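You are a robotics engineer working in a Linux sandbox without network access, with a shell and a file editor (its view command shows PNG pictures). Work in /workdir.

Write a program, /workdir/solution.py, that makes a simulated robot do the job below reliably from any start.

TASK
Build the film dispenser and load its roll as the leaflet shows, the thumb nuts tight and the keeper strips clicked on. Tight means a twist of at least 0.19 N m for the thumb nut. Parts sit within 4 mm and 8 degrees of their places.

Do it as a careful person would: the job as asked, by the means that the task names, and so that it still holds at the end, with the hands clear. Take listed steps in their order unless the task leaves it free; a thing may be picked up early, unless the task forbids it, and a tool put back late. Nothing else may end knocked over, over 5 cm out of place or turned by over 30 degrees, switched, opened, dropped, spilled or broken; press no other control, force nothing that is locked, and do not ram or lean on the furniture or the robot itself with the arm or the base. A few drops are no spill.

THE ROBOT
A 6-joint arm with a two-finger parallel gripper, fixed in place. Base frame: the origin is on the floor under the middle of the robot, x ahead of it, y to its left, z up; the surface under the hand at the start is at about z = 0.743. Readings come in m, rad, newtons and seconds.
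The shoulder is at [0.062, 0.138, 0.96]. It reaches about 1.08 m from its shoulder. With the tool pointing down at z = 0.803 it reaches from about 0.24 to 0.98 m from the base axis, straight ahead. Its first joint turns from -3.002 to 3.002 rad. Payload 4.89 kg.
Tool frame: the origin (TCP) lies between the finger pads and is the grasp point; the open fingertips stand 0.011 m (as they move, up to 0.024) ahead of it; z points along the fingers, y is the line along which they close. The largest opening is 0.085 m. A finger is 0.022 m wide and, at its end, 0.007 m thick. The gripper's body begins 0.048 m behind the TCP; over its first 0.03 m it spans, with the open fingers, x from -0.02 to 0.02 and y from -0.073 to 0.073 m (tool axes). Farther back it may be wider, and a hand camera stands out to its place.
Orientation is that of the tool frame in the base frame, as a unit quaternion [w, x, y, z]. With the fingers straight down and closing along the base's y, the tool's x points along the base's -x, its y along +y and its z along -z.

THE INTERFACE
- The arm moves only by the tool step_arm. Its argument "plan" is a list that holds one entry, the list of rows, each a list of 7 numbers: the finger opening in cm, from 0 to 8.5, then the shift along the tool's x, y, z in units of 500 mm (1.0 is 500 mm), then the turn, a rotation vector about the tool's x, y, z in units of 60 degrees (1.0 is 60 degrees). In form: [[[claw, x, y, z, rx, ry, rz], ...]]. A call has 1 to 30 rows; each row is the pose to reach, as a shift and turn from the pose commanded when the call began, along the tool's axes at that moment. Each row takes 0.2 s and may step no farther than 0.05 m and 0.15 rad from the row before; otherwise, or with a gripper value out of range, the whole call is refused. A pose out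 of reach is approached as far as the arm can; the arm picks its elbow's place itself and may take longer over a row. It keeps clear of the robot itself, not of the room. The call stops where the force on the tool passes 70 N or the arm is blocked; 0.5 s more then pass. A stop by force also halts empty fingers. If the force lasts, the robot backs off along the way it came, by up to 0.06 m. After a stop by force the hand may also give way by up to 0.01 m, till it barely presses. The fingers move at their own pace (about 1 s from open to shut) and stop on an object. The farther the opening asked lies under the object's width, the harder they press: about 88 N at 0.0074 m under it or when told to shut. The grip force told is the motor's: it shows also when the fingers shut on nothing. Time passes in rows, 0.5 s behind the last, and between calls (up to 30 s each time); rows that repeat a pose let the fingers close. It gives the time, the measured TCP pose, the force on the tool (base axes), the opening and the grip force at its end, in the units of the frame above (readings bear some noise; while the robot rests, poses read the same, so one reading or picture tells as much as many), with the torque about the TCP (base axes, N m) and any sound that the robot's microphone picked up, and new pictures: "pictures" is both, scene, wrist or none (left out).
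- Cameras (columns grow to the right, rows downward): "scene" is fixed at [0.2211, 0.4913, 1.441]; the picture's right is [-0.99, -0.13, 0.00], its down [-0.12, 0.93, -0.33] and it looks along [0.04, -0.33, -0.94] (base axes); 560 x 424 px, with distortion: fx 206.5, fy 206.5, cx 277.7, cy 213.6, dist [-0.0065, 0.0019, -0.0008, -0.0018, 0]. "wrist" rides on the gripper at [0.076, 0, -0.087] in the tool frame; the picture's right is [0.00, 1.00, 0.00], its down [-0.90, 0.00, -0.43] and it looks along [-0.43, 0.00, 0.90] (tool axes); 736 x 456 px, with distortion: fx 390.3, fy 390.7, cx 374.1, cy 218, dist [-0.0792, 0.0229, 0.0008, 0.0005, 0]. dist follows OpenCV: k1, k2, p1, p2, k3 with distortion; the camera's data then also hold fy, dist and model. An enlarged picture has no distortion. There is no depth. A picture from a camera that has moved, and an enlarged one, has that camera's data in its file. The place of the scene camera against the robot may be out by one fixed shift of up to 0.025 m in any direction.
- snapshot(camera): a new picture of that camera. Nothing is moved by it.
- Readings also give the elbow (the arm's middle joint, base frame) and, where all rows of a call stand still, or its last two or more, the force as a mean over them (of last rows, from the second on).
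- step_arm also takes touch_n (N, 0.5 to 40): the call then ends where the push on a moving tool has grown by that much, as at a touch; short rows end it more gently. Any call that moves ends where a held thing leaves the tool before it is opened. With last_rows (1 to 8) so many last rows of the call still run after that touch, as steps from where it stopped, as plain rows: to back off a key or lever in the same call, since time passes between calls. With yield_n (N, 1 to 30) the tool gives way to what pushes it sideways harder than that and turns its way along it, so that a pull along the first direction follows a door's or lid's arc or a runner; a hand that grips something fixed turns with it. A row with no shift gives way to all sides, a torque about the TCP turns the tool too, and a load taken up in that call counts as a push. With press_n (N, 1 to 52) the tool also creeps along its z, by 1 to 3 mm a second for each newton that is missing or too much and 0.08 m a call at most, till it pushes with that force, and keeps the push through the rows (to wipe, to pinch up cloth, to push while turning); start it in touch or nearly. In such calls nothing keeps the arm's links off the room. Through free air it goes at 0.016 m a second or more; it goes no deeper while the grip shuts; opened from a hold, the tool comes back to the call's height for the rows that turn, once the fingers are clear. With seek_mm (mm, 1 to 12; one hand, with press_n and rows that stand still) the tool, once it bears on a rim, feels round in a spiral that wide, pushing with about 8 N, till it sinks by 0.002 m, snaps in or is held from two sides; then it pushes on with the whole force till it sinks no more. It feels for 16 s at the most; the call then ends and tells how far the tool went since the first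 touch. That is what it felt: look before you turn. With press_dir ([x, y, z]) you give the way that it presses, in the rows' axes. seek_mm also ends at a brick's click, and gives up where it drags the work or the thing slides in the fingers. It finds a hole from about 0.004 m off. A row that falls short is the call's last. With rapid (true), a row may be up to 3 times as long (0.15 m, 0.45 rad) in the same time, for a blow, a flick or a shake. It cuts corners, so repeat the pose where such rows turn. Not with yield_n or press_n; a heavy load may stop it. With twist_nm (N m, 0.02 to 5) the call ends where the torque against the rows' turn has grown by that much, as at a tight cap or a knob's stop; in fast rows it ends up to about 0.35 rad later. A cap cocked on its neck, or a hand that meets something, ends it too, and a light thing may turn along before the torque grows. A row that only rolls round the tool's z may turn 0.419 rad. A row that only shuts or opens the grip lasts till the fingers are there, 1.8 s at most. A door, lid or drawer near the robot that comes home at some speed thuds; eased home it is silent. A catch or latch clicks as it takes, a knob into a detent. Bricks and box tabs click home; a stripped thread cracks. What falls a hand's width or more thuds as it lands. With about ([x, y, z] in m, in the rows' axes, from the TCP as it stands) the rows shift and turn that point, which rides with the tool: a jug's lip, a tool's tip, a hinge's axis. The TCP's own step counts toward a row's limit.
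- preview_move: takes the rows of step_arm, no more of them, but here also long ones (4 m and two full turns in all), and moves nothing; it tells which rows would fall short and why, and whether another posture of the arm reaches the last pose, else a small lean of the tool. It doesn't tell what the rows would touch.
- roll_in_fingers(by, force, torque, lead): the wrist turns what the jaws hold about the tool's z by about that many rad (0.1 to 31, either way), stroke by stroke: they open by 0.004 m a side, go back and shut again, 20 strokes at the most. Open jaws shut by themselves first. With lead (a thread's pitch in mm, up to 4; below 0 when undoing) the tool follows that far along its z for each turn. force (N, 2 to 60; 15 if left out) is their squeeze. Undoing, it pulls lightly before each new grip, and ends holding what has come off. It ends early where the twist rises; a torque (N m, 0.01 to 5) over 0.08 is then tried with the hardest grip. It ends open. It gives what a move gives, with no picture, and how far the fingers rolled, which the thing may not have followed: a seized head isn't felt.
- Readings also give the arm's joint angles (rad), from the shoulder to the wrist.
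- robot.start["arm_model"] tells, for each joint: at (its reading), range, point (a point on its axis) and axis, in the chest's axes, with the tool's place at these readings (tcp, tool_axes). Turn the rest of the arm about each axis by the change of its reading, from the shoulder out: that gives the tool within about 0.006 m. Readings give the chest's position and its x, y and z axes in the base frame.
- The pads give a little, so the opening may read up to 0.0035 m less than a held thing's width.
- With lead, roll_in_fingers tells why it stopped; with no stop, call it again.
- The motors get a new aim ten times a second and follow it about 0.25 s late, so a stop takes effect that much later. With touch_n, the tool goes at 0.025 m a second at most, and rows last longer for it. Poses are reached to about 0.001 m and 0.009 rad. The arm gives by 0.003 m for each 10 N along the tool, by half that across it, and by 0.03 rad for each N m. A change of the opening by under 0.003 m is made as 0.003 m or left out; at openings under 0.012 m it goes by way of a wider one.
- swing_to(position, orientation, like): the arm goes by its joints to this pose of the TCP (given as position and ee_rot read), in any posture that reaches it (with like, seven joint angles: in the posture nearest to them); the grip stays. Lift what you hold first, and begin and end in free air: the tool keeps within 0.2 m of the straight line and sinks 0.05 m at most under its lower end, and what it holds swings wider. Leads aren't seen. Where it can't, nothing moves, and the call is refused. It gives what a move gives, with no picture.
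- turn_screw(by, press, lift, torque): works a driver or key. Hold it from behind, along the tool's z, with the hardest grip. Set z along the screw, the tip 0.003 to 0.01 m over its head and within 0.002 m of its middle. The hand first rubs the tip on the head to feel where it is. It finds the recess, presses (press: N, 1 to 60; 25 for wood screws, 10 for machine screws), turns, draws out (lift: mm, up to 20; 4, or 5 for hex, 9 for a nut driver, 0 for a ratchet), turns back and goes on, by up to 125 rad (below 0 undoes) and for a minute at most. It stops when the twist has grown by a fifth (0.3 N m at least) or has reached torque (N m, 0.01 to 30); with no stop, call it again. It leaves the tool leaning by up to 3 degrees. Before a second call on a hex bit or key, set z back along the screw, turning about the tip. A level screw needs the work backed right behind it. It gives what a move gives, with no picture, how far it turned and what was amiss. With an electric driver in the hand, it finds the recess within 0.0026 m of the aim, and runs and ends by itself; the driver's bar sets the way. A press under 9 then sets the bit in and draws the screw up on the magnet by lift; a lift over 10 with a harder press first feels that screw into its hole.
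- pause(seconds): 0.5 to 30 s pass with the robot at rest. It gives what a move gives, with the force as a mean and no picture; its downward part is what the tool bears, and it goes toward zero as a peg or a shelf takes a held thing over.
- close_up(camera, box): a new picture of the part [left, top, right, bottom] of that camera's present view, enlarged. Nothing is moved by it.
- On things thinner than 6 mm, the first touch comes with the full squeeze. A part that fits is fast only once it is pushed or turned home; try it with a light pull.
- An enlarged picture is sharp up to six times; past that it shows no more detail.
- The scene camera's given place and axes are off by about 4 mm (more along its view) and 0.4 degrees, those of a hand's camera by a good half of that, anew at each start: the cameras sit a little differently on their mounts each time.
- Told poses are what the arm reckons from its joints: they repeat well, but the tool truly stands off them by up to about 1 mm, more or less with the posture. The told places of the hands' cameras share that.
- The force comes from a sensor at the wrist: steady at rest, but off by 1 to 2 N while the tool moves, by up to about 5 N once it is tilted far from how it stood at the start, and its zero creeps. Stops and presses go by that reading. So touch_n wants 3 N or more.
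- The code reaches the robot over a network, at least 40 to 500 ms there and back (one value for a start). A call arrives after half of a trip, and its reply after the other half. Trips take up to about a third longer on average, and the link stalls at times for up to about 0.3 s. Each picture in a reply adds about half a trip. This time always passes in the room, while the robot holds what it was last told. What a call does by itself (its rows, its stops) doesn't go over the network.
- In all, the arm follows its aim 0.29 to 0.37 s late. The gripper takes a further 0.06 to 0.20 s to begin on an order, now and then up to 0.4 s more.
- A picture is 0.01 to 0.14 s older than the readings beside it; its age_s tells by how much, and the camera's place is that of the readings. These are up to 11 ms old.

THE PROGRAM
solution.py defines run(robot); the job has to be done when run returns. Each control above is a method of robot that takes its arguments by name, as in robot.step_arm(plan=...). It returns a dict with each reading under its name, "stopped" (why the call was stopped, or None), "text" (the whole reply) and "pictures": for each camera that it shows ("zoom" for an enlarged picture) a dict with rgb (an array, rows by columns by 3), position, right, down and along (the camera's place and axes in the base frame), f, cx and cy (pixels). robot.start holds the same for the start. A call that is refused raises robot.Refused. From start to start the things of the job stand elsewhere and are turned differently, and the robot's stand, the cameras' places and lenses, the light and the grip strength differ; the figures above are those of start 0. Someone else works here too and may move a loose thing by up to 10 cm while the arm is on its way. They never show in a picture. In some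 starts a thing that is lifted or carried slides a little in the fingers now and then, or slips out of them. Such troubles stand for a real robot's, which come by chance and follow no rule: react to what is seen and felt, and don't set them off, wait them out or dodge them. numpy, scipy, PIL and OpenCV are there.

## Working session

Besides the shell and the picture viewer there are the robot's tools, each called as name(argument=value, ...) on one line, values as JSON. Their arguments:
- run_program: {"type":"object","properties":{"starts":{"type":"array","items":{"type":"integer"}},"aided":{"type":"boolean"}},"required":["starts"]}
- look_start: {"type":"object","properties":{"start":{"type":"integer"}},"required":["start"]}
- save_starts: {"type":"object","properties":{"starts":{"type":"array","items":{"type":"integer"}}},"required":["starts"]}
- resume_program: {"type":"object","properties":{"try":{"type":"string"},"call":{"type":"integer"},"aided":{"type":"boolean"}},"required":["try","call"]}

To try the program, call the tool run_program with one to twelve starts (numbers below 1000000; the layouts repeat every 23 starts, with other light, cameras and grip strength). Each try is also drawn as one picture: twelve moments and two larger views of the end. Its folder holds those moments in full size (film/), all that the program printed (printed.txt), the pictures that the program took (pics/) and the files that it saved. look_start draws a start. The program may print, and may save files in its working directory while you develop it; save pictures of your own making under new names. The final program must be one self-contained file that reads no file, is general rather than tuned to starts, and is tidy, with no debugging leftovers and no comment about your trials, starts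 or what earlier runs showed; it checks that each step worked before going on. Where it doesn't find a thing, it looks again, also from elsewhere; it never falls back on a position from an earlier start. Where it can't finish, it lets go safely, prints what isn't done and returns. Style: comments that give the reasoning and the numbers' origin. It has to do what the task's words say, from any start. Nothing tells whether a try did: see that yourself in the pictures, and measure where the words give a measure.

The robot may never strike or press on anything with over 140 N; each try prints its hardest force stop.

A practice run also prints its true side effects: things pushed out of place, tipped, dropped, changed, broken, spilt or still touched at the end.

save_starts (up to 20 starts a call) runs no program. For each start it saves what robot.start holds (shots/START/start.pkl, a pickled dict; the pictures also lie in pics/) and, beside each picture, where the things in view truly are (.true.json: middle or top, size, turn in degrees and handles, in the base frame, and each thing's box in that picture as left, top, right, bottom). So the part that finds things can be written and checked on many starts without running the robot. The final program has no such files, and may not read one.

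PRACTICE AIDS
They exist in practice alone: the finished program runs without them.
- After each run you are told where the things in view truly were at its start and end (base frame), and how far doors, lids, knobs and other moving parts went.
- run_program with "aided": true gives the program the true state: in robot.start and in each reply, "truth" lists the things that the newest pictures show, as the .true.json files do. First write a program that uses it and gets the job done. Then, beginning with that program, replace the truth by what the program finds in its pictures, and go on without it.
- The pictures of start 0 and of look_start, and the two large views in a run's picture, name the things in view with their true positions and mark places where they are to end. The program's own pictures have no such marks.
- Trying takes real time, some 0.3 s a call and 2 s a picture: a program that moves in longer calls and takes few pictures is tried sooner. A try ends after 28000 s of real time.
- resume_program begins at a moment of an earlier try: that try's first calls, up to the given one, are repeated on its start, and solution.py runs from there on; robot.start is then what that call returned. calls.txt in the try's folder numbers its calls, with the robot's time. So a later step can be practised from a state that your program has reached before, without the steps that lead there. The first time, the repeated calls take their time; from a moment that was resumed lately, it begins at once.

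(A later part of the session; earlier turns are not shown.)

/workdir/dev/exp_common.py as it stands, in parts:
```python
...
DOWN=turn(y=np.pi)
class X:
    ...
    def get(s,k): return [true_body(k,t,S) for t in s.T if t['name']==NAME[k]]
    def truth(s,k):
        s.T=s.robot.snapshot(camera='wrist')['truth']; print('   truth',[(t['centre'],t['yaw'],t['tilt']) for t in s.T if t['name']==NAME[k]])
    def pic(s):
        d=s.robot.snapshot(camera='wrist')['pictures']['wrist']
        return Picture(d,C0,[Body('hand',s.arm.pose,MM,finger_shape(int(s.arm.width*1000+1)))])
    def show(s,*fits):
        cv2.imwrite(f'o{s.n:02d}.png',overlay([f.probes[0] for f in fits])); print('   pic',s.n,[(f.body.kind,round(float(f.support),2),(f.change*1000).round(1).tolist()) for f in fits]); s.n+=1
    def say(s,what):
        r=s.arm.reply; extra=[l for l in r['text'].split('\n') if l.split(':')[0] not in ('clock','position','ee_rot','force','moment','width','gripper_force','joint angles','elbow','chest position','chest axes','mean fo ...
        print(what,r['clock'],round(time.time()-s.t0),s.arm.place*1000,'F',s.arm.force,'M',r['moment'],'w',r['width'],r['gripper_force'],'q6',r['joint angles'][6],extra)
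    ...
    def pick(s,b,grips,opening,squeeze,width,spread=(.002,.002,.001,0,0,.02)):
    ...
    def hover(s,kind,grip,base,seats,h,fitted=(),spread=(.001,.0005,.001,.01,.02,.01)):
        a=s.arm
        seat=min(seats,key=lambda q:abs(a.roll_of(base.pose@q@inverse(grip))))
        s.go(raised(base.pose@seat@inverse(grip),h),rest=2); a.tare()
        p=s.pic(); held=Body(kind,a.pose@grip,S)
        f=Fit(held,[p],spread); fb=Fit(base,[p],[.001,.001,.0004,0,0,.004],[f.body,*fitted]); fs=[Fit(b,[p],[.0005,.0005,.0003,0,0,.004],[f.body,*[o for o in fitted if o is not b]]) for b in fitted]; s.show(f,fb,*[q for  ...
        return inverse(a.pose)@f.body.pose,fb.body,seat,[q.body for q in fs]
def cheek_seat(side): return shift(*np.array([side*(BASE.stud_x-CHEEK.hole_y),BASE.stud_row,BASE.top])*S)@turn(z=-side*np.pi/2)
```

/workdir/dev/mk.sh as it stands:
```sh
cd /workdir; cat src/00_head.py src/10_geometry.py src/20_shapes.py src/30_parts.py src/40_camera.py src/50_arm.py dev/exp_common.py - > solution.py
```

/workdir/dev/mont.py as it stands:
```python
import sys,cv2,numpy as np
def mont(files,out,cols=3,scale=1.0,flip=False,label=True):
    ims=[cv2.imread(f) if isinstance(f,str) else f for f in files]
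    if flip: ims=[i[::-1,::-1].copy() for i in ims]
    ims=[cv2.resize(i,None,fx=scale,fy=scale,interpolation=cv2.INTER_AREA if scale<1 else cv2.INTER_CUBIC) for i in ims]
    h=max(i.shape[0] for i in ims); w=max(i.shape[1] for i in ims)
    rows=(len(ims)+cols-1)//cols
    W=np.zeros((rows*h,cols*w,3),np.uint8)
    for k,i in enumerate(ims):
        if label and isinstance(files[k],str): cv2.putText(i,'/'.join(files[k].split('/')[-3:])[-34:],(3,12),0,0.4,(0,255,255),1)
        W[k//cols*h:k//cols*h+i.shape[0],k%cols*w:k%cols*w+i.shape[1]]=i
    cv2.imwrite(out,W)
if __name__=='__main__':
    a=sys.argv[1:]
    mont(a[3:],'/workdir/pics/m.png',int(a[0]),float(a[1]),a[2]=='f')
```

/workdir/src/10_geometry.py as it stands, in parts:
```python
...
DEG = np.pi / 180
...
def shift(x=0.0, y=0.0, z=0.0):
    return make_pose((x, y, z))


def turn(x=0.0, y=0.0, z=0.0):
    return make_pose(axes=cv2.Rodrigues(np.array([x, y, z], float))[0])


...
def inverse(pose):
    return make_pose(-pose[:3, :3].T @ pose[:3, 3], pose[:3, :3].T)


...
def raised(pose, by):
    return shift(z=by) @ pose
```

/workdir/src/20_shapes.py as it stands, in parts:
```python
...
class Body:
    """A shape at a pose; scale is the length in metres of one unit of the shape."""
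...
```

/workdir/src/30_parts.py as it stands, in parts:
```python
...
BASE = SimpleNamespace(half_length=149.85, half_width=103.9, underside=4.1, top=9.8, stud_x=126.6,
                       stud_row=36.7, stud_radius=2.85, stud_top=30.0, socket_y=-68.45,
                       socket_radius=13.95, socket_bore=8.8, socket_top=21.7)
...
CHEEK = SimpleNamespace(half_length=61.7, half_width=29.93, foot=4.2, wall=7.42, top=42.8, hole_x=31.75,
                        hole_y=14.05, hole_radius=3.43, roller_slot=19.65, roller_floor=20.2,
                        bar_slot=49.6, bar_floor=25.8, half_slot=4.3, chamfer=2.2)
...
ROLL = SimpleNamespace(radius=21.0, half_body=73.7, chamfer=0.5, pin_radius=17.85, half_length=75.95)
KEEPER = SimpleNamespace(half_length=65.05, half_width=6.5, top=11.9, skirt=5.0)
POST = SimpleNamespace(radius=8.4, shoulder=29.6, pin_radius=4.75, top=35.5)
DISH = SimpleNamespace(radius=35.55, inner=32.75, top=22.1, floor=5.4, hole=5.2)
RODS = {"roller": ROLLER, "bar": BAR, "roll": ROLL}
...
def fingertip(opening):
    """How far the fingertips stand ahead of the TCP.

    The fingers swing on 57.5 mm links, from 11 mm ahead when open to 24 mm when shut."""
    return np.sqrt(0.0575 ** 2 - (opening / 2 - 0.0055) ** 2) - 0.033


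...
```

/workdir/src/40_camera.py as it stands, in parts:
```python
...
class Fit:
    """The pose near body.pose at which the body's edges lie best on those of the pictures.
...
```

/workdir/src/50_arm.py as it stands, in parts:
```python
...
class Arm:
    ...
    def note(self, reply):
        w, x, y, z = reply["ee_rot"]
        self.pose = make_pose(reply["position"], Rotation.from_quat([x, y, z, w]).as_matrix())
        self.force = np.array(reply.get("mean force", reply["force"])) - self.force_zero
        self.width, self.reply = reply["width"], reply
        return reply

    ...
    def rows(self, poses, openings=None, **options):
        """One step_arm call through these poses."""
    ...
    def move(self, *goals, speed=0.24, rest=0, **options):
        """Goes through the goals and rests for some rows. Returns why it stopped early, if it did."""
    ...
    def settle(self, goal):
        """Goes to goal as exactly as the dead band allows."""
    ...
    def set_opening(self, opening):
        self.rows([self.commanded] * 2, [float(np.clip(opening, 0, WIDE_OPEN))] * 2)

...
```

```bash
cd /workdir; cut -c1-200 runs/019_start0/printed.txt | head -18
```

```text
hard 208.1 4 [490.8 434.5 788.6] F [-0.11  0.15 -0.13] M [-0.34, -0.44, 0.11] w 0.0241 82.5 q6 -0.307 []
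     [([0.573, 0.339, 0.758], -47.0), ([0.491, 0.435, 0.766], -17.0)]
step 210.2 7 [490.8 434.5 788.5] F [-0.1   0.1  -0.04] M [-0.55, -0.45, 0.12] w 0.0241 81.5 q6 -0.246 []
step 211.7 9 [490.8 434.5 788.4] F [-0.14 -0.16  0.08] M [-0.5, -0.45, 0.17] w 0.0241 81.9 q6 -0.19 []
     [([0.573, 0.339, 0.758], -47.0), ([0.491, 0.435, 0.766], -24.0)]
step 213.7 12 [490.8 434.5 788.3] F [-0.1  -0.05  0.26] M [0.2, -0.05, 0.21] w 0.0241 81.3 q6 -0.129 []
step 215.2 13 [490.7 434.5 788.2] F [-0.11 -0.08  0.65] M [-0.52, -0.38, 0.27] w 0.0241 81.8 q6 -0.072 []
     [([0.573, 0.339, 0.758], -47.0), ([0.491, 0.435, 0.766], -31.0)]
step 217.2 16 [490.7 434.5 788.1] F [-0.3  -0.18  0.28] M [0.59, 0.15, 0.18] w 0.0241 81.0 q6 -0.012 []
step 218.8 18 [490.7 434.5 788.1] F [-0.03  0.04 -0.1 ] M [0.6, 0.12, 0.33] w 0.0241 81.1 q6 0.045 []
     [([0.573, 0.339, 0.758], -47.0), ([0.491, 0.435, 0.766], -38.0)]
step 221.0 21 [490.7 434.5 788.1] F [ 0.3   0.12 -0.04] M [0.48, 0.18, 0.04] w 0.0241 81.3 q6 0.103 []
step 222.5 23 [490.7 434.6 788.1] F [-0.27 -0.12  0.12] M [0.69, 0.03, 0.35] w 0.0241 81.4 q6 0.164 []
     [([0.573, 0.339, 0.758], -47.0), ([0.491, 0.435, 0.766], -45.0)]
step 224.6 26 [490.7 434.6 788.1] F [-0.04 -0.51  0.61] M [-0.64, -0.13, 0.35] w 0.0241 81.3 q6 0.222 []
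step 226.2 28 [490.7 434.6 788.1] F [ 0.57  0.04 -0.13] M [-0.7, -0.07, 0.27] w 0.0241 81.8 q6 0.283 []
     [([0.573, 0.339, 0.758], -47.0), ([0.491, 0.435, 0.766], -52.0)]
step 228.2 31 [490.7 434.6 788.1] F [-0.16 -0.42  0.26] M [-0.47, -0.13, 0.49] w 0.0241 82.1 q6 0.339 []
```

```bash
cd /workdir; sh dev/mk.sh <<'EOF'
def run(robot):
    x=X(robot); a=x.arm
    def roll(rows,**kw):
        plan=[[100*o,0,0,z/0.5,0,0,t/(60*DEG)] for o,z,t in rows]
        r=a.note(robot.step_arm(plan=[plan],**kw)); a.commanded=a.pose; return r
    def tr():
        T=robot.snapshot(camera='wrist')['truth']; print('    ',[(t['centre'],t['yaw']) for t in T if t['name']=='thumb nut' and t['centre'][2]>.755])
    def back():
        q=a.reply['joint angles'][6]; roll([(0.014,0,0)]+[(0.014,0,t) for t in np.linspace(0,-0.6-q,8)]); tr()
    roll([(0.014,0,0)]*3); back()
    for o in (0.014,0.014,0.018):
        roll([(o,0,0)]*2+[(o,0,0.06*k) for k in range(1,25)],twist_nm=0.28); x.say('twist'); tr()
        print([a.note(robot.pause(seconds=0.5))['moment'][2] for k in range(8)], a.reply['clock'])
        back()
    r=a.note(robot.roll_in_fingers(by=3,force=15,lead=1.0,torque=0.28)); x.say('roll'); tr()
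    print(robot.snapshot(camera='wrist')['truth'][:8])
EOF
```

```text
(no output)
```

resume_program(try="018_start0", call=81, aided=true)

```text
start 0: the program ran to its end; ended at 281 s after 43 calls; force stops 0; side effects: none; picture: runs/020_start0/film.png
truly, at the start (base frame, m): dispenser base middle [0.573, 0.339, 0.758], turned -47.0 degrees; side cheek middle [0.459, 0.551, 0.764], turned -130.0 degrees; side cheek middle [0.445, 0.708, 0.764], turned -57.0 degrees; cradle roller middle [0.792, 0.083, 0.764], turned -45.0 degrees; guide bar middle [0.717, 0.007, 0.759], turned -45.0 degrees; cradle roller middle [0.835, 0.127, 0.764], turned -45.0 degrees; guide bar middle [0.752, 0.043, 0.759], turned -45.0 degrees; narrow film roll middle [0.793, 0.375, 0.764], turned -48.0 degrees; dish post middle [0.388, 0.749, 0.761], turned 160.0 degrees; cup dish middle [0.319, 0.371, 0.754], turned -36.0 degrees; thumb nut middle [0.28, 0.695, 0.751], turned -57.0 degrees; thumb nut middle [0.284, 0.456, 0.751], turned 172.0 degrees; thumb nut middle [0.573, 0.597, 0.751], turned 11.0 degrees; thumb nut middle [0.217, 0.521, 0.751], turned 29.0 degrees; keeper strip middle [0.314, 0.571, 0.749], turned 132.0 degrees; keeper strip middle [0.538, 0.147, 0.749], turned 35.0 degrees
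truly, at the end (base frame, m): dispenser base middle [0.573, 0.339, 0.758], turned -47.0 degrees; side cheek middle [0.676, 0.282, 0.775], turned -47.0 degrees; side cheek middle [0.523, 0.446, 0.775], turned 133.0 degrees; cradle roller middle [0.792, 0.083, 0.764], turned -45.0 degrees; guide bar middle [0.717, 0.007, 0.759], turned -45.0 degrees; cradle roller middle [0.835, 0.127, 0.764], turned -45.0 degrees; guide bar middle [0.752, 0.043, 0.759], turned -45.0 degrees; narrow film roll middle [0.793, 0.375, 0.764], turned -48.0 degrees; dish post middle [0.388, 0.749, 0.761], turned 160.0 degrees; cup dish middle [0.319, 0.371, 0.754], turned -36.0 degrees; thumb nut middle [0.28, 0.695, 0.751], turned -57.0 degrees; thumb nut middle [0.491, 0.435, 0.766], turned -35.0 degrees; thumb nut middle [0.573, 0.597, 0.751], turned 11.0 degrees; thumb nut middle [0.217, 0.521, 0.751], turned 29.0 degrees; keeper strip middle [0.314, 0.571, 0.749], turned 132.0 degrees; keeper strip middle [0.538, 0.147, 0.749], turned 35.0 degrees
     [([0.491, 0.435, 0.766], 0.0)]
twist 215.6 12 [490.7 434.6 788.3] F [-0.3 -1.1  0.9] M [-0.1, 0.01, -0.25] w 0.0241 82.2 q6 -0.044 ['stopped in row 12: the torque grew by the amount asked; the commanded pose is now the measured one']
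     [([0.491, 0.435, 0.766], -32.0)]
[0.1, 0.13, -0.02, 0.29, 0.18, 0.04, 0.29, 0.12] 227.0
     [([0.491, 0.435, 0.766], -4.0)]
twist 234.1 36 [490.6 434.5 788.2] F [-0.6  0.   0.2] M [0.35, 0.02, -0.1] w 0.0235 81.1 q6 -0.12 ['stopped in row 11: the torque grew by the amount asked; the commanded pose is now the measured one']
     [([0.491, 0.435, 0.766], -32.0)]
[0.26, 0.28, 0.1, -0.1, 0.1, 0.16, 0.21, 0.1] 245.4
     [([0.491, 0.435, 0.766], -7.0)]
twist 252.7 60 [490.5 434.4 787.9] F [-0.5  0.7  0. ] M [-0.19, -0.24, -0.25] w 0.0235 54.4 q6 -0.155 ['stopped in row 10: the torque grew by the amount asked; the commanded pose is now the measured one']
     [([0.491, 0.435, 0.766], -32.0)]
[0.17, 0.22, -0.13, 0.12, 0.1, -0.05, 0.14, -0.1] 263.9
     [([0.491, 0.435, 0.766], -8.0)]
roll 280.3 92 [490.5 434.4 787.8] F [-0.23  0.34 -0.14] M [-0.04, -0.01, -0.01] w 0.0353 0.0 q6 -0.136 ['fingers rolled: 0.332', 'strokes: 2', 'stopped: the twist at the wrist rose to the torque asked for']
     [([0.491, 0.435, 0.766], -35.0)]
[{'name': 'dispenser base', 'centre': [0.573, 0.339, 0.758], 'size': [0.299, 0.207, 0.03], 'yaw': -47.0, 'tilt': 0, 'foot_top_z': [0.743, 0.773]}, {'name': 'side cheek', 'centre': [0.676, 0.282, 0.775], 'size': [0.06, 0.123, 0.043], 'yaw': -47.0, 'tilt': 0, 'foot_top_z': [0.753, 0.796]}, {'name': 'side cheek', 'centre': [0.523, 0.446, 0.775], 'size': [0.06, 0.123, 0.043], 'yaw': 133.0, 'tilt': 0, 'foot_top_z': [0.753, 0.796]}, {'name': 'cradle roller', 'centre': [0.792, 0.083, 0.764], 'size': [0.181, 0.022, 0.022], 'yaw': -45.0, 'tilt': 0, 'foot_top_z': [0.753, 0.775]}, {'name': 'guide bar', 'centre': [0.717, 0.007, 0.759], 'size': [0.181, 0.012, 0.012], 'yaw': -45.0, 'tilt': 0, 'foot_top_z': [0.753, 0.765]}, {'name': 'cradle roller', 'centre': [0.835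, 0.127, 0.764], 'size': [0.181, 0.022, 0.022], 'yaw': -45.0, 'tilt': 0, 'foot_top_z': [0.753, 0.775]}, {'name': 'guide bar', 'centre': [0.752, 0.043, 0.759], 'size': [0.181, 0.012, 0.012], 'yaw': -45.0, 'tilt': 0, 'foot_top_z': [0.753, 0.765]}, {'name': 'narrow film roll', 'centre': [0.793, 0.375, 0.764], 'size': [0.151, 0.042, 0.042], 'yaw': -48.0, 'tilt': 0, 'foot_top_z': [0.743, 0.785]}]
```

```bash
cd /workdir; cut -c1-300 runs/020_start0/printed.txt | head -16
```

```text
     [([0.491, 0.435, 0.766], 0.0)]
twist 215.6 12 [490.7 434.6 788.3] F [-0.3 -1.1  0.9] M [-0.1, 0.01, -0.25] w 0.0241 82.2 q6 -0.044 ['stopped in row 12: the torque grew by the amount asked; the commanded pose is now the measured one']
     [([0.491, 0.435, 0.766], -32.0)]
[0.1, 0.13, -0.02, 0.29, 0.18, 0.04, 0.29, 0.12] 227.0
     [([0.491, 0.435, 0.766], -4.0)]
twist 234.1 36 [490.6 434.5 788.2] F [-0.6  0.   0.2] M [0.35, 0.02, -0.1] w 0.0235 81.1 q6 -0.12 ['stopped in row 11: the torque grew by the amount asked; the commanded pose is now the measured one']
     [([0.491, 0.435, 0.766], -32.0)]
[0.26, 0.28, 0.1, -0.1, 0.1, 0.16, 0.21, 0.1] 245.4
     [([0.491, 0.435, 0.766], -7.0)]
twist 252.7 60 [490.5 434.4 787.9] F [-0.5  0.7  0. ] M [-0.19, -0.24, -0.25] w 0.0235 54.4 q6 -0.155 ['stopped in row 10: the torque grew by the amount asked; the commanded pose is now the measured one']
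     [([0.491, 0.435, 0.766], -32.0)]
[0.17, 0.22, -0.13, 0.12, 0.1, -0.05, 0.14, -0.1] 263.9
     [([0.491, 0.435, 0.766], -8.0)]
roll 280.3 92 [490.5 434.4 787.8] F [-0.23  0.34 -0.14] M [-0.04, -0.01, -0.01] w 0.0353 0.0 q6 -0.136 ['fingers rolled: 0.332', 'strokes: 2', 'stopped: the twist at the wrist rose to the torque asked for']
     [([0.491, 0.435, 0.766], -35.0)]
[{'name': 'dispenser base', 'centre': [0.573, 0.339, 0.758], 'size': [0.299, 0.207, 0.03], 'yaw': -47.0, 'tilt': 0, 'foot_top_z': [0.743, 0.773]}, {'name': 'side cheek', 'centre': [0.676, 0.282, 0.775], 'size': [0.06, 0.123, 0.043], 'yaw': -47.0, 'tilt': 0, 'foot_top_z': [0.753, 0.796]}, {'name': 's
```

```bash
cd /workdir; tail -1 runs/020_start0/calls.txt; sh dev/mk.sh <<'EOF'
def run(robot):
    x=X(robot); a=x.arm
    base=x.get('base')[0]; fitted=[Body('cheek',base.pose@cheek_seat(s),S) for s in (1,-1)]
    for kind,slot,floor in (('roller',CHEEK.roller_slot,CHEEK.roller_floor),('bar',CHEEK.bar_slot,CHEEK.bar_floor)):
        R=RODS[kind]; x.T=robot.snapshot(camera='scene')['truth']
        for side,rod in zip((1,-1),x.get(kind)):
            w=2*R.radius*S
            grips=[turn(z=t)@shift(-0.018,0,fingertip(w)-0.0035)@DOWN for t in (0,np.pi)]
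            grip=x.pick(rod,grips,w+0.016,0.007,w,spread=(.002,.002,.001,0,0.01,.02))
            seats=[shift(*np.array([0,BASE.stud_row+side*slot,BASE.top+floor+R.pin_radius])*S)@turn(z=t) for t in (0,np.pi)]
            grip,base,seat,ch=x.hover(kind,grip,base,seats,0.035,fitted,spread=(.001,.0005,.001,0,.02,.01))
            goal=base.pose@seat@inverse(grip)
            a.settle(raised(goal,0.027)); x.say('above'); print(goal[:3,3]*1000)
            a.move(raised(goal,-0.002),speed=0.015,touch_n=6); x.say('down')
            a.set_opening(w+0.004); a.move(raised(goal,0.06),rest=2); x.truth(kind)
            p=x.pic(); b=Body(kind,base.pose@seat,S); f=Fit(b,[p],[.001,.001,.001,0,.005,.005],fitted); x.show(f); fitted.append(f.body)
EOF
```

```text
124 281.1 s snapshot
```

resume_program(try="020_start0", call=124, aided=true)

```text
start 0: the program ran to its end; ended at 371 s after 55 calls; force stops 0; side effects: none; picture: runs/021_start0/film.png
truly, at the start (base frame, m): dispenser base middle [0.573, 0.339, 0.758], turned -47.0 degrees; side cheek middle [0.459, 0.551, 0.764], turned -130.0 degrees; side cheek middle [0.445, 0.708, 0.764], turned -57.0 degrees; cradle roller middle [0.792, 0.083, 0.764], turned -45.0 degrees; guide bar middle [0.717, 0.007, 0.759], turned -45.0 degrees; cradle roller middle [0.835, 0.127, 0.764], turned -45.0 degrees; guide bar middle [0.752, 0.043, 0.759], turned -45.0 degrees; narrow film roll middle [0.793, 0.375, 0.764], turned -48.0 degrees; dish post middle [0.388, 0.749, 0.761], turned 160.0 degrees; cup dish middle [0.319, 0.371, 0.754], turned -36.0 degrees; thumb nut middle [0.28, 0.695, 0.751], turned -57.0 degrees; thumb nut middle [0.284, 0.456, 0.751], turned 172.0 degrees; thumb nut middle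 [0.573, 0.597, 0.751], turned 11.0 degrees; thumb nut middle [0.217, 0.521, 0.751], turned 29.0 degrees; keeper strip middle [0.314, 0.571, 0.749], turned 132.0 degrees; keeper strip middle [0.538, 0.147, 0.749], turned 35.0 degrees
truly, at the end (base frame, m): dispenser base middle [0.573, 0.339, 0.758], turned -47.0 degrees; side cheek middle [0.677, 0.283, 0.775], turned -47.0 degrees; side cheek middle [0.523, 0.446, 0.775], turned 133.0 degrees; cradle roller middle [0.614, 0.377, 0.777], turned -47.0 degrees; guide bar middle [0.636, 0.398, 0.783], turned -47.0 degrees; cradle roller middle [0.586, 0.35, 0.777], turned -47.0 degrees; guide bar middle [0.752, 0.043, 0.759], turned -45.0 degrees; narrow film roll middle [0.793, 0.375, 0.764], turned -48.0 degrees; dish post middle [0.388, 0.749, 0.761], turned 160.0 degrees; cup dish middle [0.319, 0.371, 0.754], turned -36.0 degrees; thumb nut middle [0.28, 0.695, 0.751], turned -57.0 degrees; thumb nut middle [0.491, 0.435, 0.766], turned -35.0 degrees; thumb nut middle [0.573, 0.597, 0.751], turned 11.0 degrees; thumb nut middle [0.217, 0.521, 0.751], turned 29.0 degrees; keeper strip middle [0.314, 0.571, 0.749], turned 132.0 degrees; keeper strip middle [0.538, 0.147, 0.749], turned 35.0 degrees
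 1.237 []
[601.69 391.28 798.12]
down 310.2 16 [602.2 390.3 799.6] F [-0.41 -0.3   2.67] M [0.09, 0.14, 0.01] w 0.0221 65.2 q6 1.236 ["stopped in row 10: the force on the tool changed by as much as was asked; the commanded pose now lies on the row's line, as far along as the tool got"]
   truth [([0.614, 0.377, 0.777], -47.0, 0), ([0.835, 0.127, 0.764], -45.0, 0)]
   pic 2 [('roller', 0.87, [0.7, -0.7, 0.8, 0.0, 1.2, 0.3])]
   pic 3 [('roller', 0.8, [-0.0, 0.4, 0.9, 0.0, 14.0, 7.1])]
at grasp 323.3 23 [822.6 139.8 786.1] F [-0.48  0.37 -0.24] M [-0.05, -0.09, 0.0] w 0.0384 0.1 q6 0.78 []
shut 325.5 25 [822.6 139.9 786.2] F [-0.48  0.41 -0.19] M [-0.06, -0.08, 0.0] w 0.0221 65.8 q6 0.78 []
   pic 4 [('roller', 0.79, [-0.3, 0.4, -0.6, 0.0, -31.9, 4.0]), ('base', 0.99, [0.1, -0.1, 0.1, 0.0, 0.0, 0.6]), ('cheek', 0.78, [0.0, 0.4, 0.2, 0.0, 0.0, 2.0]), ('cheek', 0.77, [-0.0, -0.5, 0.2, 0.0, 0.0, 2.6]), ('roller', 0.85, [-0.1, -0.0, -0.2, 0.0, 0.0, -2.1])]
above 335.0 31 [574.7 363.5 825. ] F [-0.46 -0.01  0.23] M [-0.02, -0.04, 0.0] w 0.0221 66.1 q6 1.204 []
[574.17 363.43 798.6 ]
down 337.9 34 [574.4 363.6 801.5] F [-0.36 -0.21  0.43] M [0.0, -0.03, -0.01] w 0.0221 65.8 q6 1.204 ["stopped in row 10: the force on the tool changed by as much as was asked; the commanded pose now lies on the row's line, as far along as the tool got"]
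   truth [([0.614, 0.377, 0.777], -47.0, 0), ([0.587, 0.351, 0.777], -47.0, 0)]
   pic 5 [('roller', 0.83, [-0.8, 0.4, 2.4, 0.0, -0.6, 2.8])]
   pic 6 [('bar', 0.81, [-0.3, 0.2, -0.5, 0.0, 5.4, 7.9])]
at grasp 352.4 41 [704.1  20.1 779.6] F [0.05 0.06 0.28] M [-0.04, -0.06, 0.0] w 0.0277 0.1 q6 0.599 []
shut 354.6 43 [704.1  20.1 779.6] F [0.07 0.08 0.34] M [-0.01, -0.01, 0.01] w 0.012 71.5 q6 0.599 []
   pic 7 [('bar', 0.79, [0.3, 0.1, 1.1, 0.0, -1.5, 2.7]), ('base', 0.88, [0.2, 0.1, 0.1, 0.0, 0.0, -0.9]), ('cheek', 0.74, [-0.2, -0.8, 0.3, 0.0, 0.0, 1.7]), ('roller', 0.86, [0.2, -0.1, -0.0, 0.0, 0.0, 3.2]), ('roller', 0.85, [-0.2, 0.2, -0.6, 0.0, 0.0, 1.0])]
above 363.3 49 [623.9 411.9 827.9] F [-0.13 -0.18  0.47] M [-0.06, -0.01, 0.01] w 0.012 70.8 q6 1.26 []
[623.89 411.56 802.01]
down 366.5 52 [623.8 411.1 803.8] F [ 0.27 -0.68  1.47] M [-0.01, 0.05, 0.01] w 0.012 71.1 q6 1.257 ["stopped in row 10: the force on the tool changed by as much as was asked; the commanded pose now lies on the row's line, as far along as the tool got"]
   truth [([0.636, 0.398, 0.783], -47.0, 0)]
   pic 8 [('bar', 0.87, [0.2, -0.2, 0.8, 0.0, 1.2, 1.9])]
```

```bash
cd /workdir; cut -c1-330 runs/021_start0/printed.txt | head -30
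```

```text
   pic 0 [('roller', 0.81, [-0.6, 0.6, 0.8, 0.0, 15.1, 7.1])]
at grasp 296.3 7 [778.8  96.5 785.9] F [-0.17  0.19  0.01] M [-0.05, -0.06, 0.0] w 0.0381 0.1 q6 0.724 []
shut 298.6 8 [780.   96.7 785.7] F [-0.24 -0.03  0.12] M [0.04, -0.04, -0.01] w 0.0221 65.0 q6 0.724 []
   pic 1 [('roller', 0.8, [1.1, 1.0, -0.9, 0.0, -17.1, 0.5]), ('base', 0.97, [0.1, 0.9, -0.3, 0.0, 0.0, 2.9]), ('cheek', 0.78, [0.0, 0.4, 0.2, 0.0, 0.0, 0.8]), ('cheek', 0.77, [0.1, -0.5, 0.3, 0.0, 0.0, 3.9])]
above 307.1 14 [601.4 391.  824.7] F [-0.01 -0.2   0.17] M [0.0, 0.04, 0.0] w 0.0221 65.2 q6 1.237 []
[601.69 391.28 798.12]
down 310.2 16 [602.2 390.3 799.6] F [-0.41 -0.3   2.67] M [0.09, 0.14, 0.01] w 0.0221 65.2 q6 1.236 ["stopped in row 10: the force on the tool changed by as much as was asked; the commanded pose now lies on the row's line, as far along as the tool got"]
   truth [([0.614, 0.377, 0.777], -47.0, 0), ([0.835, 0.127, 0.764], -45.0, 0)]
   pic 2 [('roller', 0.87, [0.7, -0.7, 0.8, 0.0, 1.2, 0.3])]
   pic 3 [('roller', 0.8, [-0.0, 0.4, 0.9, 0.0, 14.0, 7.1])]
at grasp 323.3 23 [822.6 139.8 786.1] F [-0.48  0.37 -0.24] M [-0.05, -0.09, 0.0] w 0.0384 0.1 q6 0.78 []
shut 325.5 25 [822.6 139.9 786.2] F [-0.48  0.41 -0.19] M [-0.06, -0.08, 0.0] w 0.0221 65.8 q6 0.78 []
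   pic 4 [('roller', 0.79, [-0.3, 0.4, -0.6, 0.0, -31.9, 4.0]), ('base', 0.99, [0.1, -0.1, 0.1, 0.0, 0.0, 0.6]), ('cheek', 0.78, [0.0, 0.4, 0.2, 0.0, 0.0, 2.0]), ('cheek', 0.77, [-0.0, -0.5, 0.2, 0.0, 0.0, 2.6]), ('roller', 0.85, [-0.1, -0.0, -0.2, 0.0, 0.0, -2.1])]
above 335.0 31 [574.7 363.5 825. ] F [-0.46 -0.01  0.23] M [-0.02, -0.04, 0.0] w 0.0221 66.1 q6 1.204 []
[574.17 363.43 798.6 ]
down 337.9 34 [574.4 363.6 801.5] F [-0.36 -0.21  0.43] M [0.0, -0.03, -0.01] w 0.0221 65.8 q6 1.204 ["stopped in row 10: the force on the tool changed by as much as was asked; the commanded pose now lies on the row's line, as far along as the tool got"]
   truth [([0.614, 0.377, 0.777], -47.0, 0), ([0.587, 0.351, 0.777], -47.0, 0)]
   pic 5 [('roller', 0.83, [-0.8, 0.4, 2.4, 0.0, -0.6, 2.8])]
   pic 6 [('bar', 0.81, [-0.3, 0.2, -0.5, 0.0, 5.4, 7.9])]
at grasp 352.4 41 [704.1  20.1 779.6] F [0.05 0.06 0.28] M [-0.04, -0.06, 0.0] w 0.0277 0.1 q6 0.599 []
shut 354.6 43 [704.1  20.1 779.6] F [0.07 0.08 0.34] M [-0.01, -0.01, 0.01] w 0.012 71.5 q6 0.599 []
   pic 7 [('bar', 0.79, [0.3, 0.1, 1.1, 0.0, -1.5, 2.7]), ('base', 0.88, [0.2, 0.1, 0.1, 0.0, 0.0, -0.9]), ('cheek', 0.74, [-0.2, -0.8, 0.3, 0.0, 0.0, 1.7]), ('roller', 0.86, [0.2, -0.1, -0.0, 0.0, 0.0, 3.2]), ('roller', 0.85, [-0.2, 0.2, -0.6, 0.0, 0.0, 1.0])]
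above 363.3 49 [623.9 411.9 827.9] F [-0.13 -0.18  0.47] M [-0.06, -0.01, 0.01] w 0.012 70.8 q6 1.26 []
[623.89 411.56 802.01]
down 366.5 52 [623.8 411.1 803.8] F [ 0.27 -0.68  1.47] M [-0.01, 0.05, 0.01] w 0.012 71.1 q6 1.257 ["stopped in row 10: the force on the tool changed by as much as was asked; the commanded pose now lies on the row's line, as far along as the tool got"]
   truth [([0.636, 0.398, 0.783], -47.0, 0)]
   pic 8 [('bar', 0.87, [0.2, -0.2, 0.8, 0.0, 1.2, 1.9])]
```

```bash
cd /workdir; python3 dev/mont.py 2 1 f runs/021_start0/o03.png runs/021_start0/o04.png runs/021_start0/o07.png runs/021_start0/o08.png; tail -1 runs/021_start0/calls.txt
```

```text
179 370.5 s snapshot
```

View /workdir/pics/m.png

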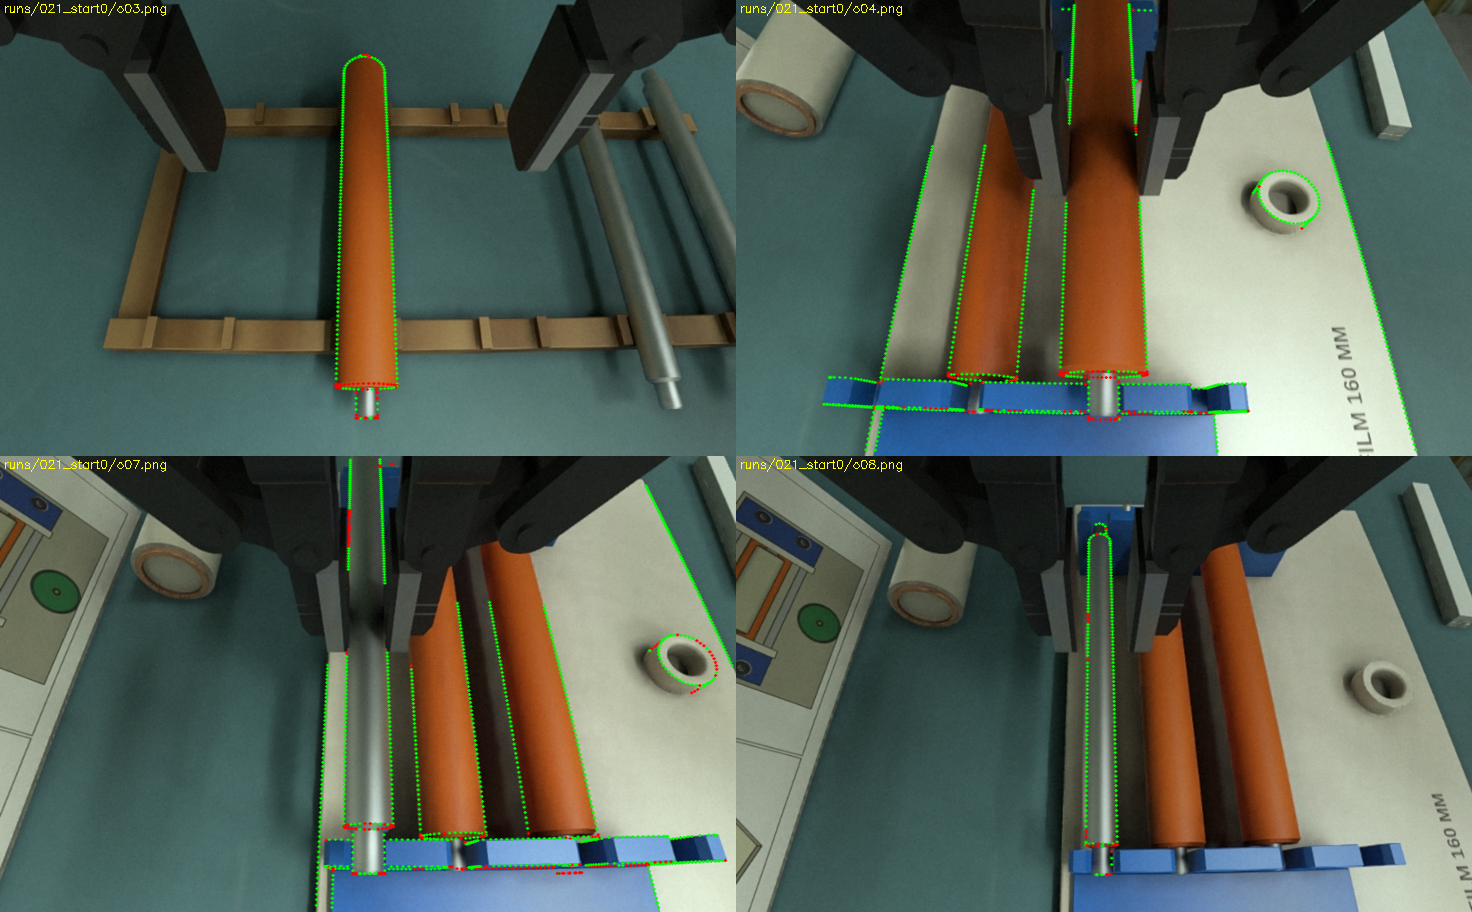

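```bash
cd /workdir; sh dev/mk.sh <<'EOF'
def run(robot):
    x=X(robot); a=x.arm
    base=Body('base',shift(.573,.339,.743)@turn(z=-47*DEG),S); fitted=[Body('cheek',base.pose@cheek_seat(s),S) for s in (1,-1)]
    ks=[Body('keeper',shift(.538,.147,.743)@turn(z=(35-90)*DEG),S),Body('keeper',shift(.314,.571,.743)@turn(z=(132-90)*DEG),S)]
    for i,(side,k) in enumerate(zip((1,-1),ks)):
        w=2*KEEPER.half_width*S
        grips=[turn(z=t)@shift(0,0,fingertip(w)+0.003)@DOWN for t in (0,np.pi)]
        grip=x.pick(k,grips,w+0.016,0.009,w,spread=(.002,.002,.0003,0,0,.02))
        seats=[cheek_seat(side)@shift(0,(CHEEK.wall/2-CHEEK.half_width)*S,(CHEEK.top-KEEPER.skirt)*S)@turn(z=t) for t in (0,np.pi)]
        grip,base,seat,ch=x.hover('keeper',grip,base,seats,0.03,fitted,spread=(.001,.0005,.0005,0,.005,.005))
        goal=ch[i].pose@inverse(cheek_seat(side))@seat@inverse(grip)
        a.settle(raised(goal,0.01)); x.say('above'); print(goal[:3,3]*1000)
        a.move(raised(goal,-0.002),speed=0.01,touch_n=4); x.say('down')
        robot.close_up(camera='wrist',box=[200,0,540,210])
        for f in (5,10,15,20,30,40):
            a.rows([a.commanded]*4,press_n=f); x.say('press')
        a.set_opening(w+0.01); a.move(raised(goal,0.06),rest=2); x.truth('keeper')
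        p=x.pic(); b=Body('keeper',base.pose@seat,S); f=Fit(b,[p],[.001,.001,.002,0,.005,.005],fitted); x.show(f)
EOF
```

```text
(no output)
```

resume_program(try="021_start0", call=179, aided=true)

```text
start 0: the program ran to its end; ended at 448 s after 46 calls; force stops 0; side effects: none; picture: runs/022_start0/film.png
truly, at the start (base frame, m): dispenser base middle [0.573, 0.339, 0.758], turned -47.0 degrees; side cheek middle [0.459, 0.551, 0.764], turned -130.0 degrees; side cheek middle [0.445, 0.708, 0.764], turned -57.0 degrees; cradle roller middle [0.792, 0.083, 0.764], turned -45.0 degrees; guide bar middle [0.717, 0.007, 0.759], turned -45.0 degrees; cradle roller middle [0.835, 0.127, 0.764], turned -45.0 degrees; guide bar middle [0.752, 0.043, 0.759], turned -45.0 degrees; narrow film roll middle [0.793, 0.375, 0.764], turned -48.0 degrees; dish post middle [0.388, 0.749, 0.761], turned 160.0 degrees; cup dish middle [0.319, 0.371, 0.754], turned -36.0 degrees; thumb nut middle [0.28, 0.695, 0.751], turned -57.0 degrees; thumb nut middle [0.284, 0.456, 0.751], turned 172.0 degrees; thumb nut middle [0.573, 0.597, 0.751], turned 11.0 degrees; thumb nut middle [0.217, 0.521, 0.751], turned 29.0 degrees; keeper strip middle [0.314, 0.571, 0.749], turned 132.0 degrees; keeper strip middle [0.538, 0.147, 0.749], turned 35.0 degrees
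truly, at the end (base frame, m): dispenser base middle [0.573, 0.339, 0.758], turned -47.0 degrees; side cheek middle [0.677, 0.283, 0.775], turned -47.0 degrees; side cheek middle [0.523, 0.446, 0.775], turned 133.0 degrees; cradle roller middle [0.615, 0.377, 0.777], turned -47.0 degrees; guide bar middle [0.637, 0.398, 0.783], turned -47.0 degrees; cradle roller middle [0.587, 0.351, 0.777], turned -47.0 degrees; narrow film roll middle [0.793, 0.375, 0.764], turned -48.0 degrees; dish post middle [0.388, 0.749, 0.761], turned 160.0 degrees; cup dish middle [0.319, 0.371, 0.754], turned -36.0 degrees; thumb nut middle [0.28, 0.695, 0.751], turned -57.0 degrees; thumb nut middle [0.491, 0.435, 0.766], turned -35.0 degrees; thumb nut middle [0.573, 0.597, 0.751], turned 11.0 degrees; thumb nut middle [0.217, 0.521, 0.751], turned 29.0 degrees; keeper strip middle [0.541, 0.427, 0.798], turned 133.0 degrees; keeper strip middle [0.659, 0.302, 0.798], turned 133.0 degrees; leaflet middle [0.758, 0.626, 0.872], turned -49.0 degrees
n the row's line, as far along as the tool got"]
press 398.1 22 [658.9 301.3 821. ] F [-1.5   0.28  5.03] M [-0.09, -0.03, -0.01] w 0.0132 63.3 q6 -0.49 []
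press 399.9 25 [659.1 301.4 820.9] F [-2.68  0.04  9.42] M [-0.08, 0.03, -0.04] w 0.0132 63.3 q6 -0.489 []
press 401.6 28 [659.  301.5 820.8] F [-2.14 -0.08 14.26] M [-0.09, 0.01, 0.0] w 0.0132 63.4 q6 -0.49 []
press 403.3 31 [659.1 301.5 820.7] F [-3.31 -0.58 19.93] M [-0.09, 0.04, -0.01] w 0.0132 63.2 q6 -0.489 []
press 405.0 34 [658.5 301.5 819.6] F [-6.68 -1.73 27.68] M [-0.12, 0.11, -0.01] w 0.0132 63.6 q6 -0.49 ['heard: snap']
press 406.9 37 [658.6 301.5 819.6] F [-11.09  -2.88  38.83] M [-0.14, 0.21, 0.0] w 0.0132 63.1 q6 -0.49 []
   truth [([0.314, 0.571, 0.749], 132.0, 0), ([0.659, 0.302, 0.798], 133.0, 0)]
   pic 2 [('keeper', 0.91, [1.3, 0.2, 1.9, 0.0, 0.5, 4.1])]
   pic 3 [('keeper', 0.96, [1.0, 0.0, 0.1, 0.0, 0.0, 4.5])]
at grasp 421.7 46 [314.9 571.3 771.1] F [-0.17  0.19  0.33] M [-0.03, -0.06, 0.01] w 0.0297 0.2 q6 0.192 []
shut 424.0 48 [314.9 571.3 771.1] F [-0.15  0.17  0.44] M [-0.04, -0.05, 0.01] w 0.0132 74.9 q6 0.192 []
   pic 4 [('keeper', 0.84, [0.0, -0.3, 0.0, 0.0, 0.9, 5.5]), ('base', 0.91, [-0.4, 0.7, -0.1, 0.0, 0.0, -3.7]), ('cheek', 0.25, [0.2, 0.5, 0.1, 0.0, 0.0, 3.9]), ('cheek', 0.81, [0.4, -0.0, 0.1, 0.0, 0.0, 1.8])]
above 429.7 52 [541.2 427.  828.9] F [-0.91  0.05 -0.02] M [-0.02, -0.08, 0.0] w 0.0132 74.9 q6 -0.244 []
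[541.46 426.84 818.49]
down 431.8 54 [541.5 427.1 820.8] F [-0.81 -0.05  0.38] M [0.06, -0.09, -0.07] w 0.0132 74.3 q6 -0.243 ["stopped in row 6: the force on the tool changed by as much as was asked; the commanded pose now lies on the row's line, as far along as the tool got"]
press 434.0 58 [541.6 427.2 820.7] F [-1.54 -0.48  4.46] M [0.04, -0.05, -0.07] w 0.0132 75.0 q6 -0.241 []
press 435.8 61 [541.7 427.3 820.7] F [-2.88 -0.42  9.76] M [0.03, 0.0, -0.09] w 0.0132 75.3 q6 -0.241 []
press 437.5 63 [541.8 427.2 820.6] F [-4.05 -0.19 14.35] M [0.05, 0.05, -0.12] w 0.0132 74.5 q6 -0.241 []
press 439.3 66 [541.8 427.3 820.5] F [-5.29 -2.2  19.3 ] M [-0.02, 0.05, -0.09] w 0.0132 74.8 q6 -0.241 []
press 441.0 69 [541.7 427.  819.6] F [-6.67 -2.86 27.54] M [-0.1, 0.12, 0.0] w 0.0132 75.2 q6 -0.243 ['heard: snap']
press 442.8 71 [541.7 427.  819.6] F [-9.38 -5.62 38.61] M [-0.17, 0.17, -0.01] w 0.0132 74.5 q6 -0.243 []
   truth [([0.541, 0.427, 0.798], 133.0, 0), ([0.659, 0.302, 0.798], 133.0, 0)]
   pic 5 [('keeper', 0.94, [-0.2, 0.1, 1.8, 0.0, -0.1, 7.4])]
```

```bash
cd /workdir; cut -c1-330 runs/022_start0/printed.txt | head -16
```

```text
   pic 0 [('keeper', 0.97, [0.3, -0.0, 0.1, 0.0, 0.0, 4.0])]
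at grasp 380.2 5 [538.  146.7 771. ] F [ 0.26 -0.17  0.06] M [0.0, 0.03, 0.01] w 0.0291 0.0 q6 0.983 []
shut 382.8 6 [538.  146.7 771. ] F [ 0.25 -0.16  0.11] M [-0.01, 0.0, 0.0] w 0.0132 63.2 q6 0.983 []
   pic 1 [('keeper', 0.86, [0.3, -0.2, -0.1, 0.0, 3.5, 1.5]), ('base', 0.88, [0.4, -0.0, -0.3, 0.0, 0.0, 4.3]), ('cheek', 0.9, [-1.2, -0.0, 0.2, 0.0, 0.0, 4.7]), ('cheek', 0.38, [0.3, 0.2, 0.1, 0.0, 0.0, 1.0])]
above 393.9 14 [658.7 301.3 828.4] F [-0.53 -0.3   0.26] M [0.03, -0.04, 0.01] w 0.0132 63.4 q6 -0.49 []
[658.72 301.51 818.53]
down 395.9 17 [658.6 301.2 821.1] F [-0.33  0.5   1.06] M [-0.08, -0.03, 0.02] w 0.0132 63.1 q6 -0.49 ["stopped in row 6: the force on the tool changed by as much as was asked; the commanded pose now lies on the row's line, as far along as the tool got"]
press 398.1 22 [658.9 301.3 821. ] F [-1.5   0.28  5.03] M [-0.09, -0.03, -0.01] w 0.0132 63.3 q6 -0.49 []
press 399.9 25 [659.1 301.4 820.9] F [-2.68  0.04  9.42] M [-0.08, 0.03, -0.04] w 0.0132 63.3 q6 -0.489 []
press 401.6 28 [659.  301.5 820.8] F [-2.14 -0.08 14.26] M [-0.09, 0.01, 0.0] w 0.0132 63.4 q6 -0.49 []
press 403.3 31 [659.1 301.5 820.7] F [-3.31 -0.58 19.93] M [-0.09, 0.04, -0.01] w 0.0132 63.2 q6 -0.489 []
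press 405.0 34 [658.5 301.5 819.6] F [-6.68 -1.73 27.68] M [-0.12, 0.11, -0.01] w 0.0132 63.6 q6 -0.49 ['heard: snap']
press 406.9 37 [658.6 301.5 819.6] F [-11.09  -2.88  38.83] M [-0.14, 0.21, 0.0] w 0.0132 63.1 q6 -0.49 []
   truth [([0.314, 0.571, 0.749], 132.0, 0), ([0.659, 0.302, 0.798], 133.0, 0)]
   pic 2 [('keeper', 0.91, [1.3, 0.2, 1.9, 0.0, 0.5, 4.1])]
   pic 3 [('keeper', 0.96, [1.0, 0.0, 0.1, 0.0, 0.0, 4.5])]
```

```bash
cd /workdir; tail -1 runs/022_start0/calls.txt; sh dev/mk.sh <<'EOF'
def run(robot):
    x=X(robot); a=x.arm
    base=Body('base',shift(.5735,.3395,.743)@turn(z=-47*DEG),S); fitted=[Body('cheek',base.pose@cheek_seat(s),S) for s in (1,-1)]
    roll=Body('roll',shift(.793,.375,.764)@turn(z=-48*DEG),S); w=2*ROLL.radius*S
    grips=[turn(x=25*DEG)@turn(z=t)@shift(-0.01,0,fingertip(w)-0.004)@DOWN for t in (0,np.pi)]
    grip=x.pick(roll,grips,w+0.01,0.003,w,spread=(.002,.002,.0003,0,0,.02))
    grip=inverse(turn(x=-25*DEG)@inverse(grip))
    seats=[shift(*np.array([0,BASE.stud_row,BASE.top+49.4])*S)@turn(z=t) for t in (0,np.pi)]
    grip,base,seat,ch=x.hover('roll',grip,base,seats,0.035,fitted,spread=(.001,.0005,.001,0,.01,.01))
    goal=base.pose@seat@inverse(grip); print(goal[:3,3]*1000)
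    a.settle(raised(goal,0.03)); a.move(raised(goal,-0.002),speed=0.02,touch_n=4); x.say('down')
    a.set_opening(w+0.015); a.move(raised(goal,0.06),rest=2); x.truth('roll')
    for kind,b,w,h,seat,hov in (('post',Body('post',shift(.388,.749,.743),S),2*POST.radius*S,0.016,[0,BASE.socket_y,BASE.top],0.016),('dish',Body('dish',shift(.319,.371,.743),S),2*DISH.radius*S,0.006,[0,BASE.socket_y,BASE.top+POST.shoulder],0.01)):
        grips=[turn(z=t)@shift(z=h+fingertip(w))@DOWN for t in np.arange(0,6.28,0.2)]
        grip=x.pick(b,grips,min(w+0.016,0.085),0.005,w,spread=(.002,.002,.0003,0,0,0))
        seats=[shift(*np.array(seat)*S)@turn(z=t) for t in np.arange(0,6.28,0.1)]
        grip,base,seat,_=x.hover(kind,grip,base,seats,0.04,fitted,spread=(.001,.0005,.0005,.0,.0,0))
        goal=base.pose@seat@inverse(grip); print(goal[:3,3]*1000)
        a.settle(raised(goal,hov)); a.move(raised(goal,-0.002),speed=0.01,touch_n=4); x.say('down')
        for f in (5,15,30,45):
            a.rows([a.commanded]*4,press_n=f); x.say('press')
        a.rows([a.commanded]*4,press_n=2); a.move(raised(a.commanded,0.003),speed=0.01,rest=2); x.say('pull');  a.rows([a.commanded]*4,press_n=10);a.rows([a.commanded]*4,press_n=2)
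        a.set_opening(w+0.01); a.move(raised(goal,0.06),rest=2); x.truth(kind)
        p=x.pic(); b=Body(kind,base.pose@seat,S); f=Fit(b,[p],[.001,.001,.002,.01,.01,0],fitted); x.show(f)
EOF
```

```text
225 447.8 s snapshot
```

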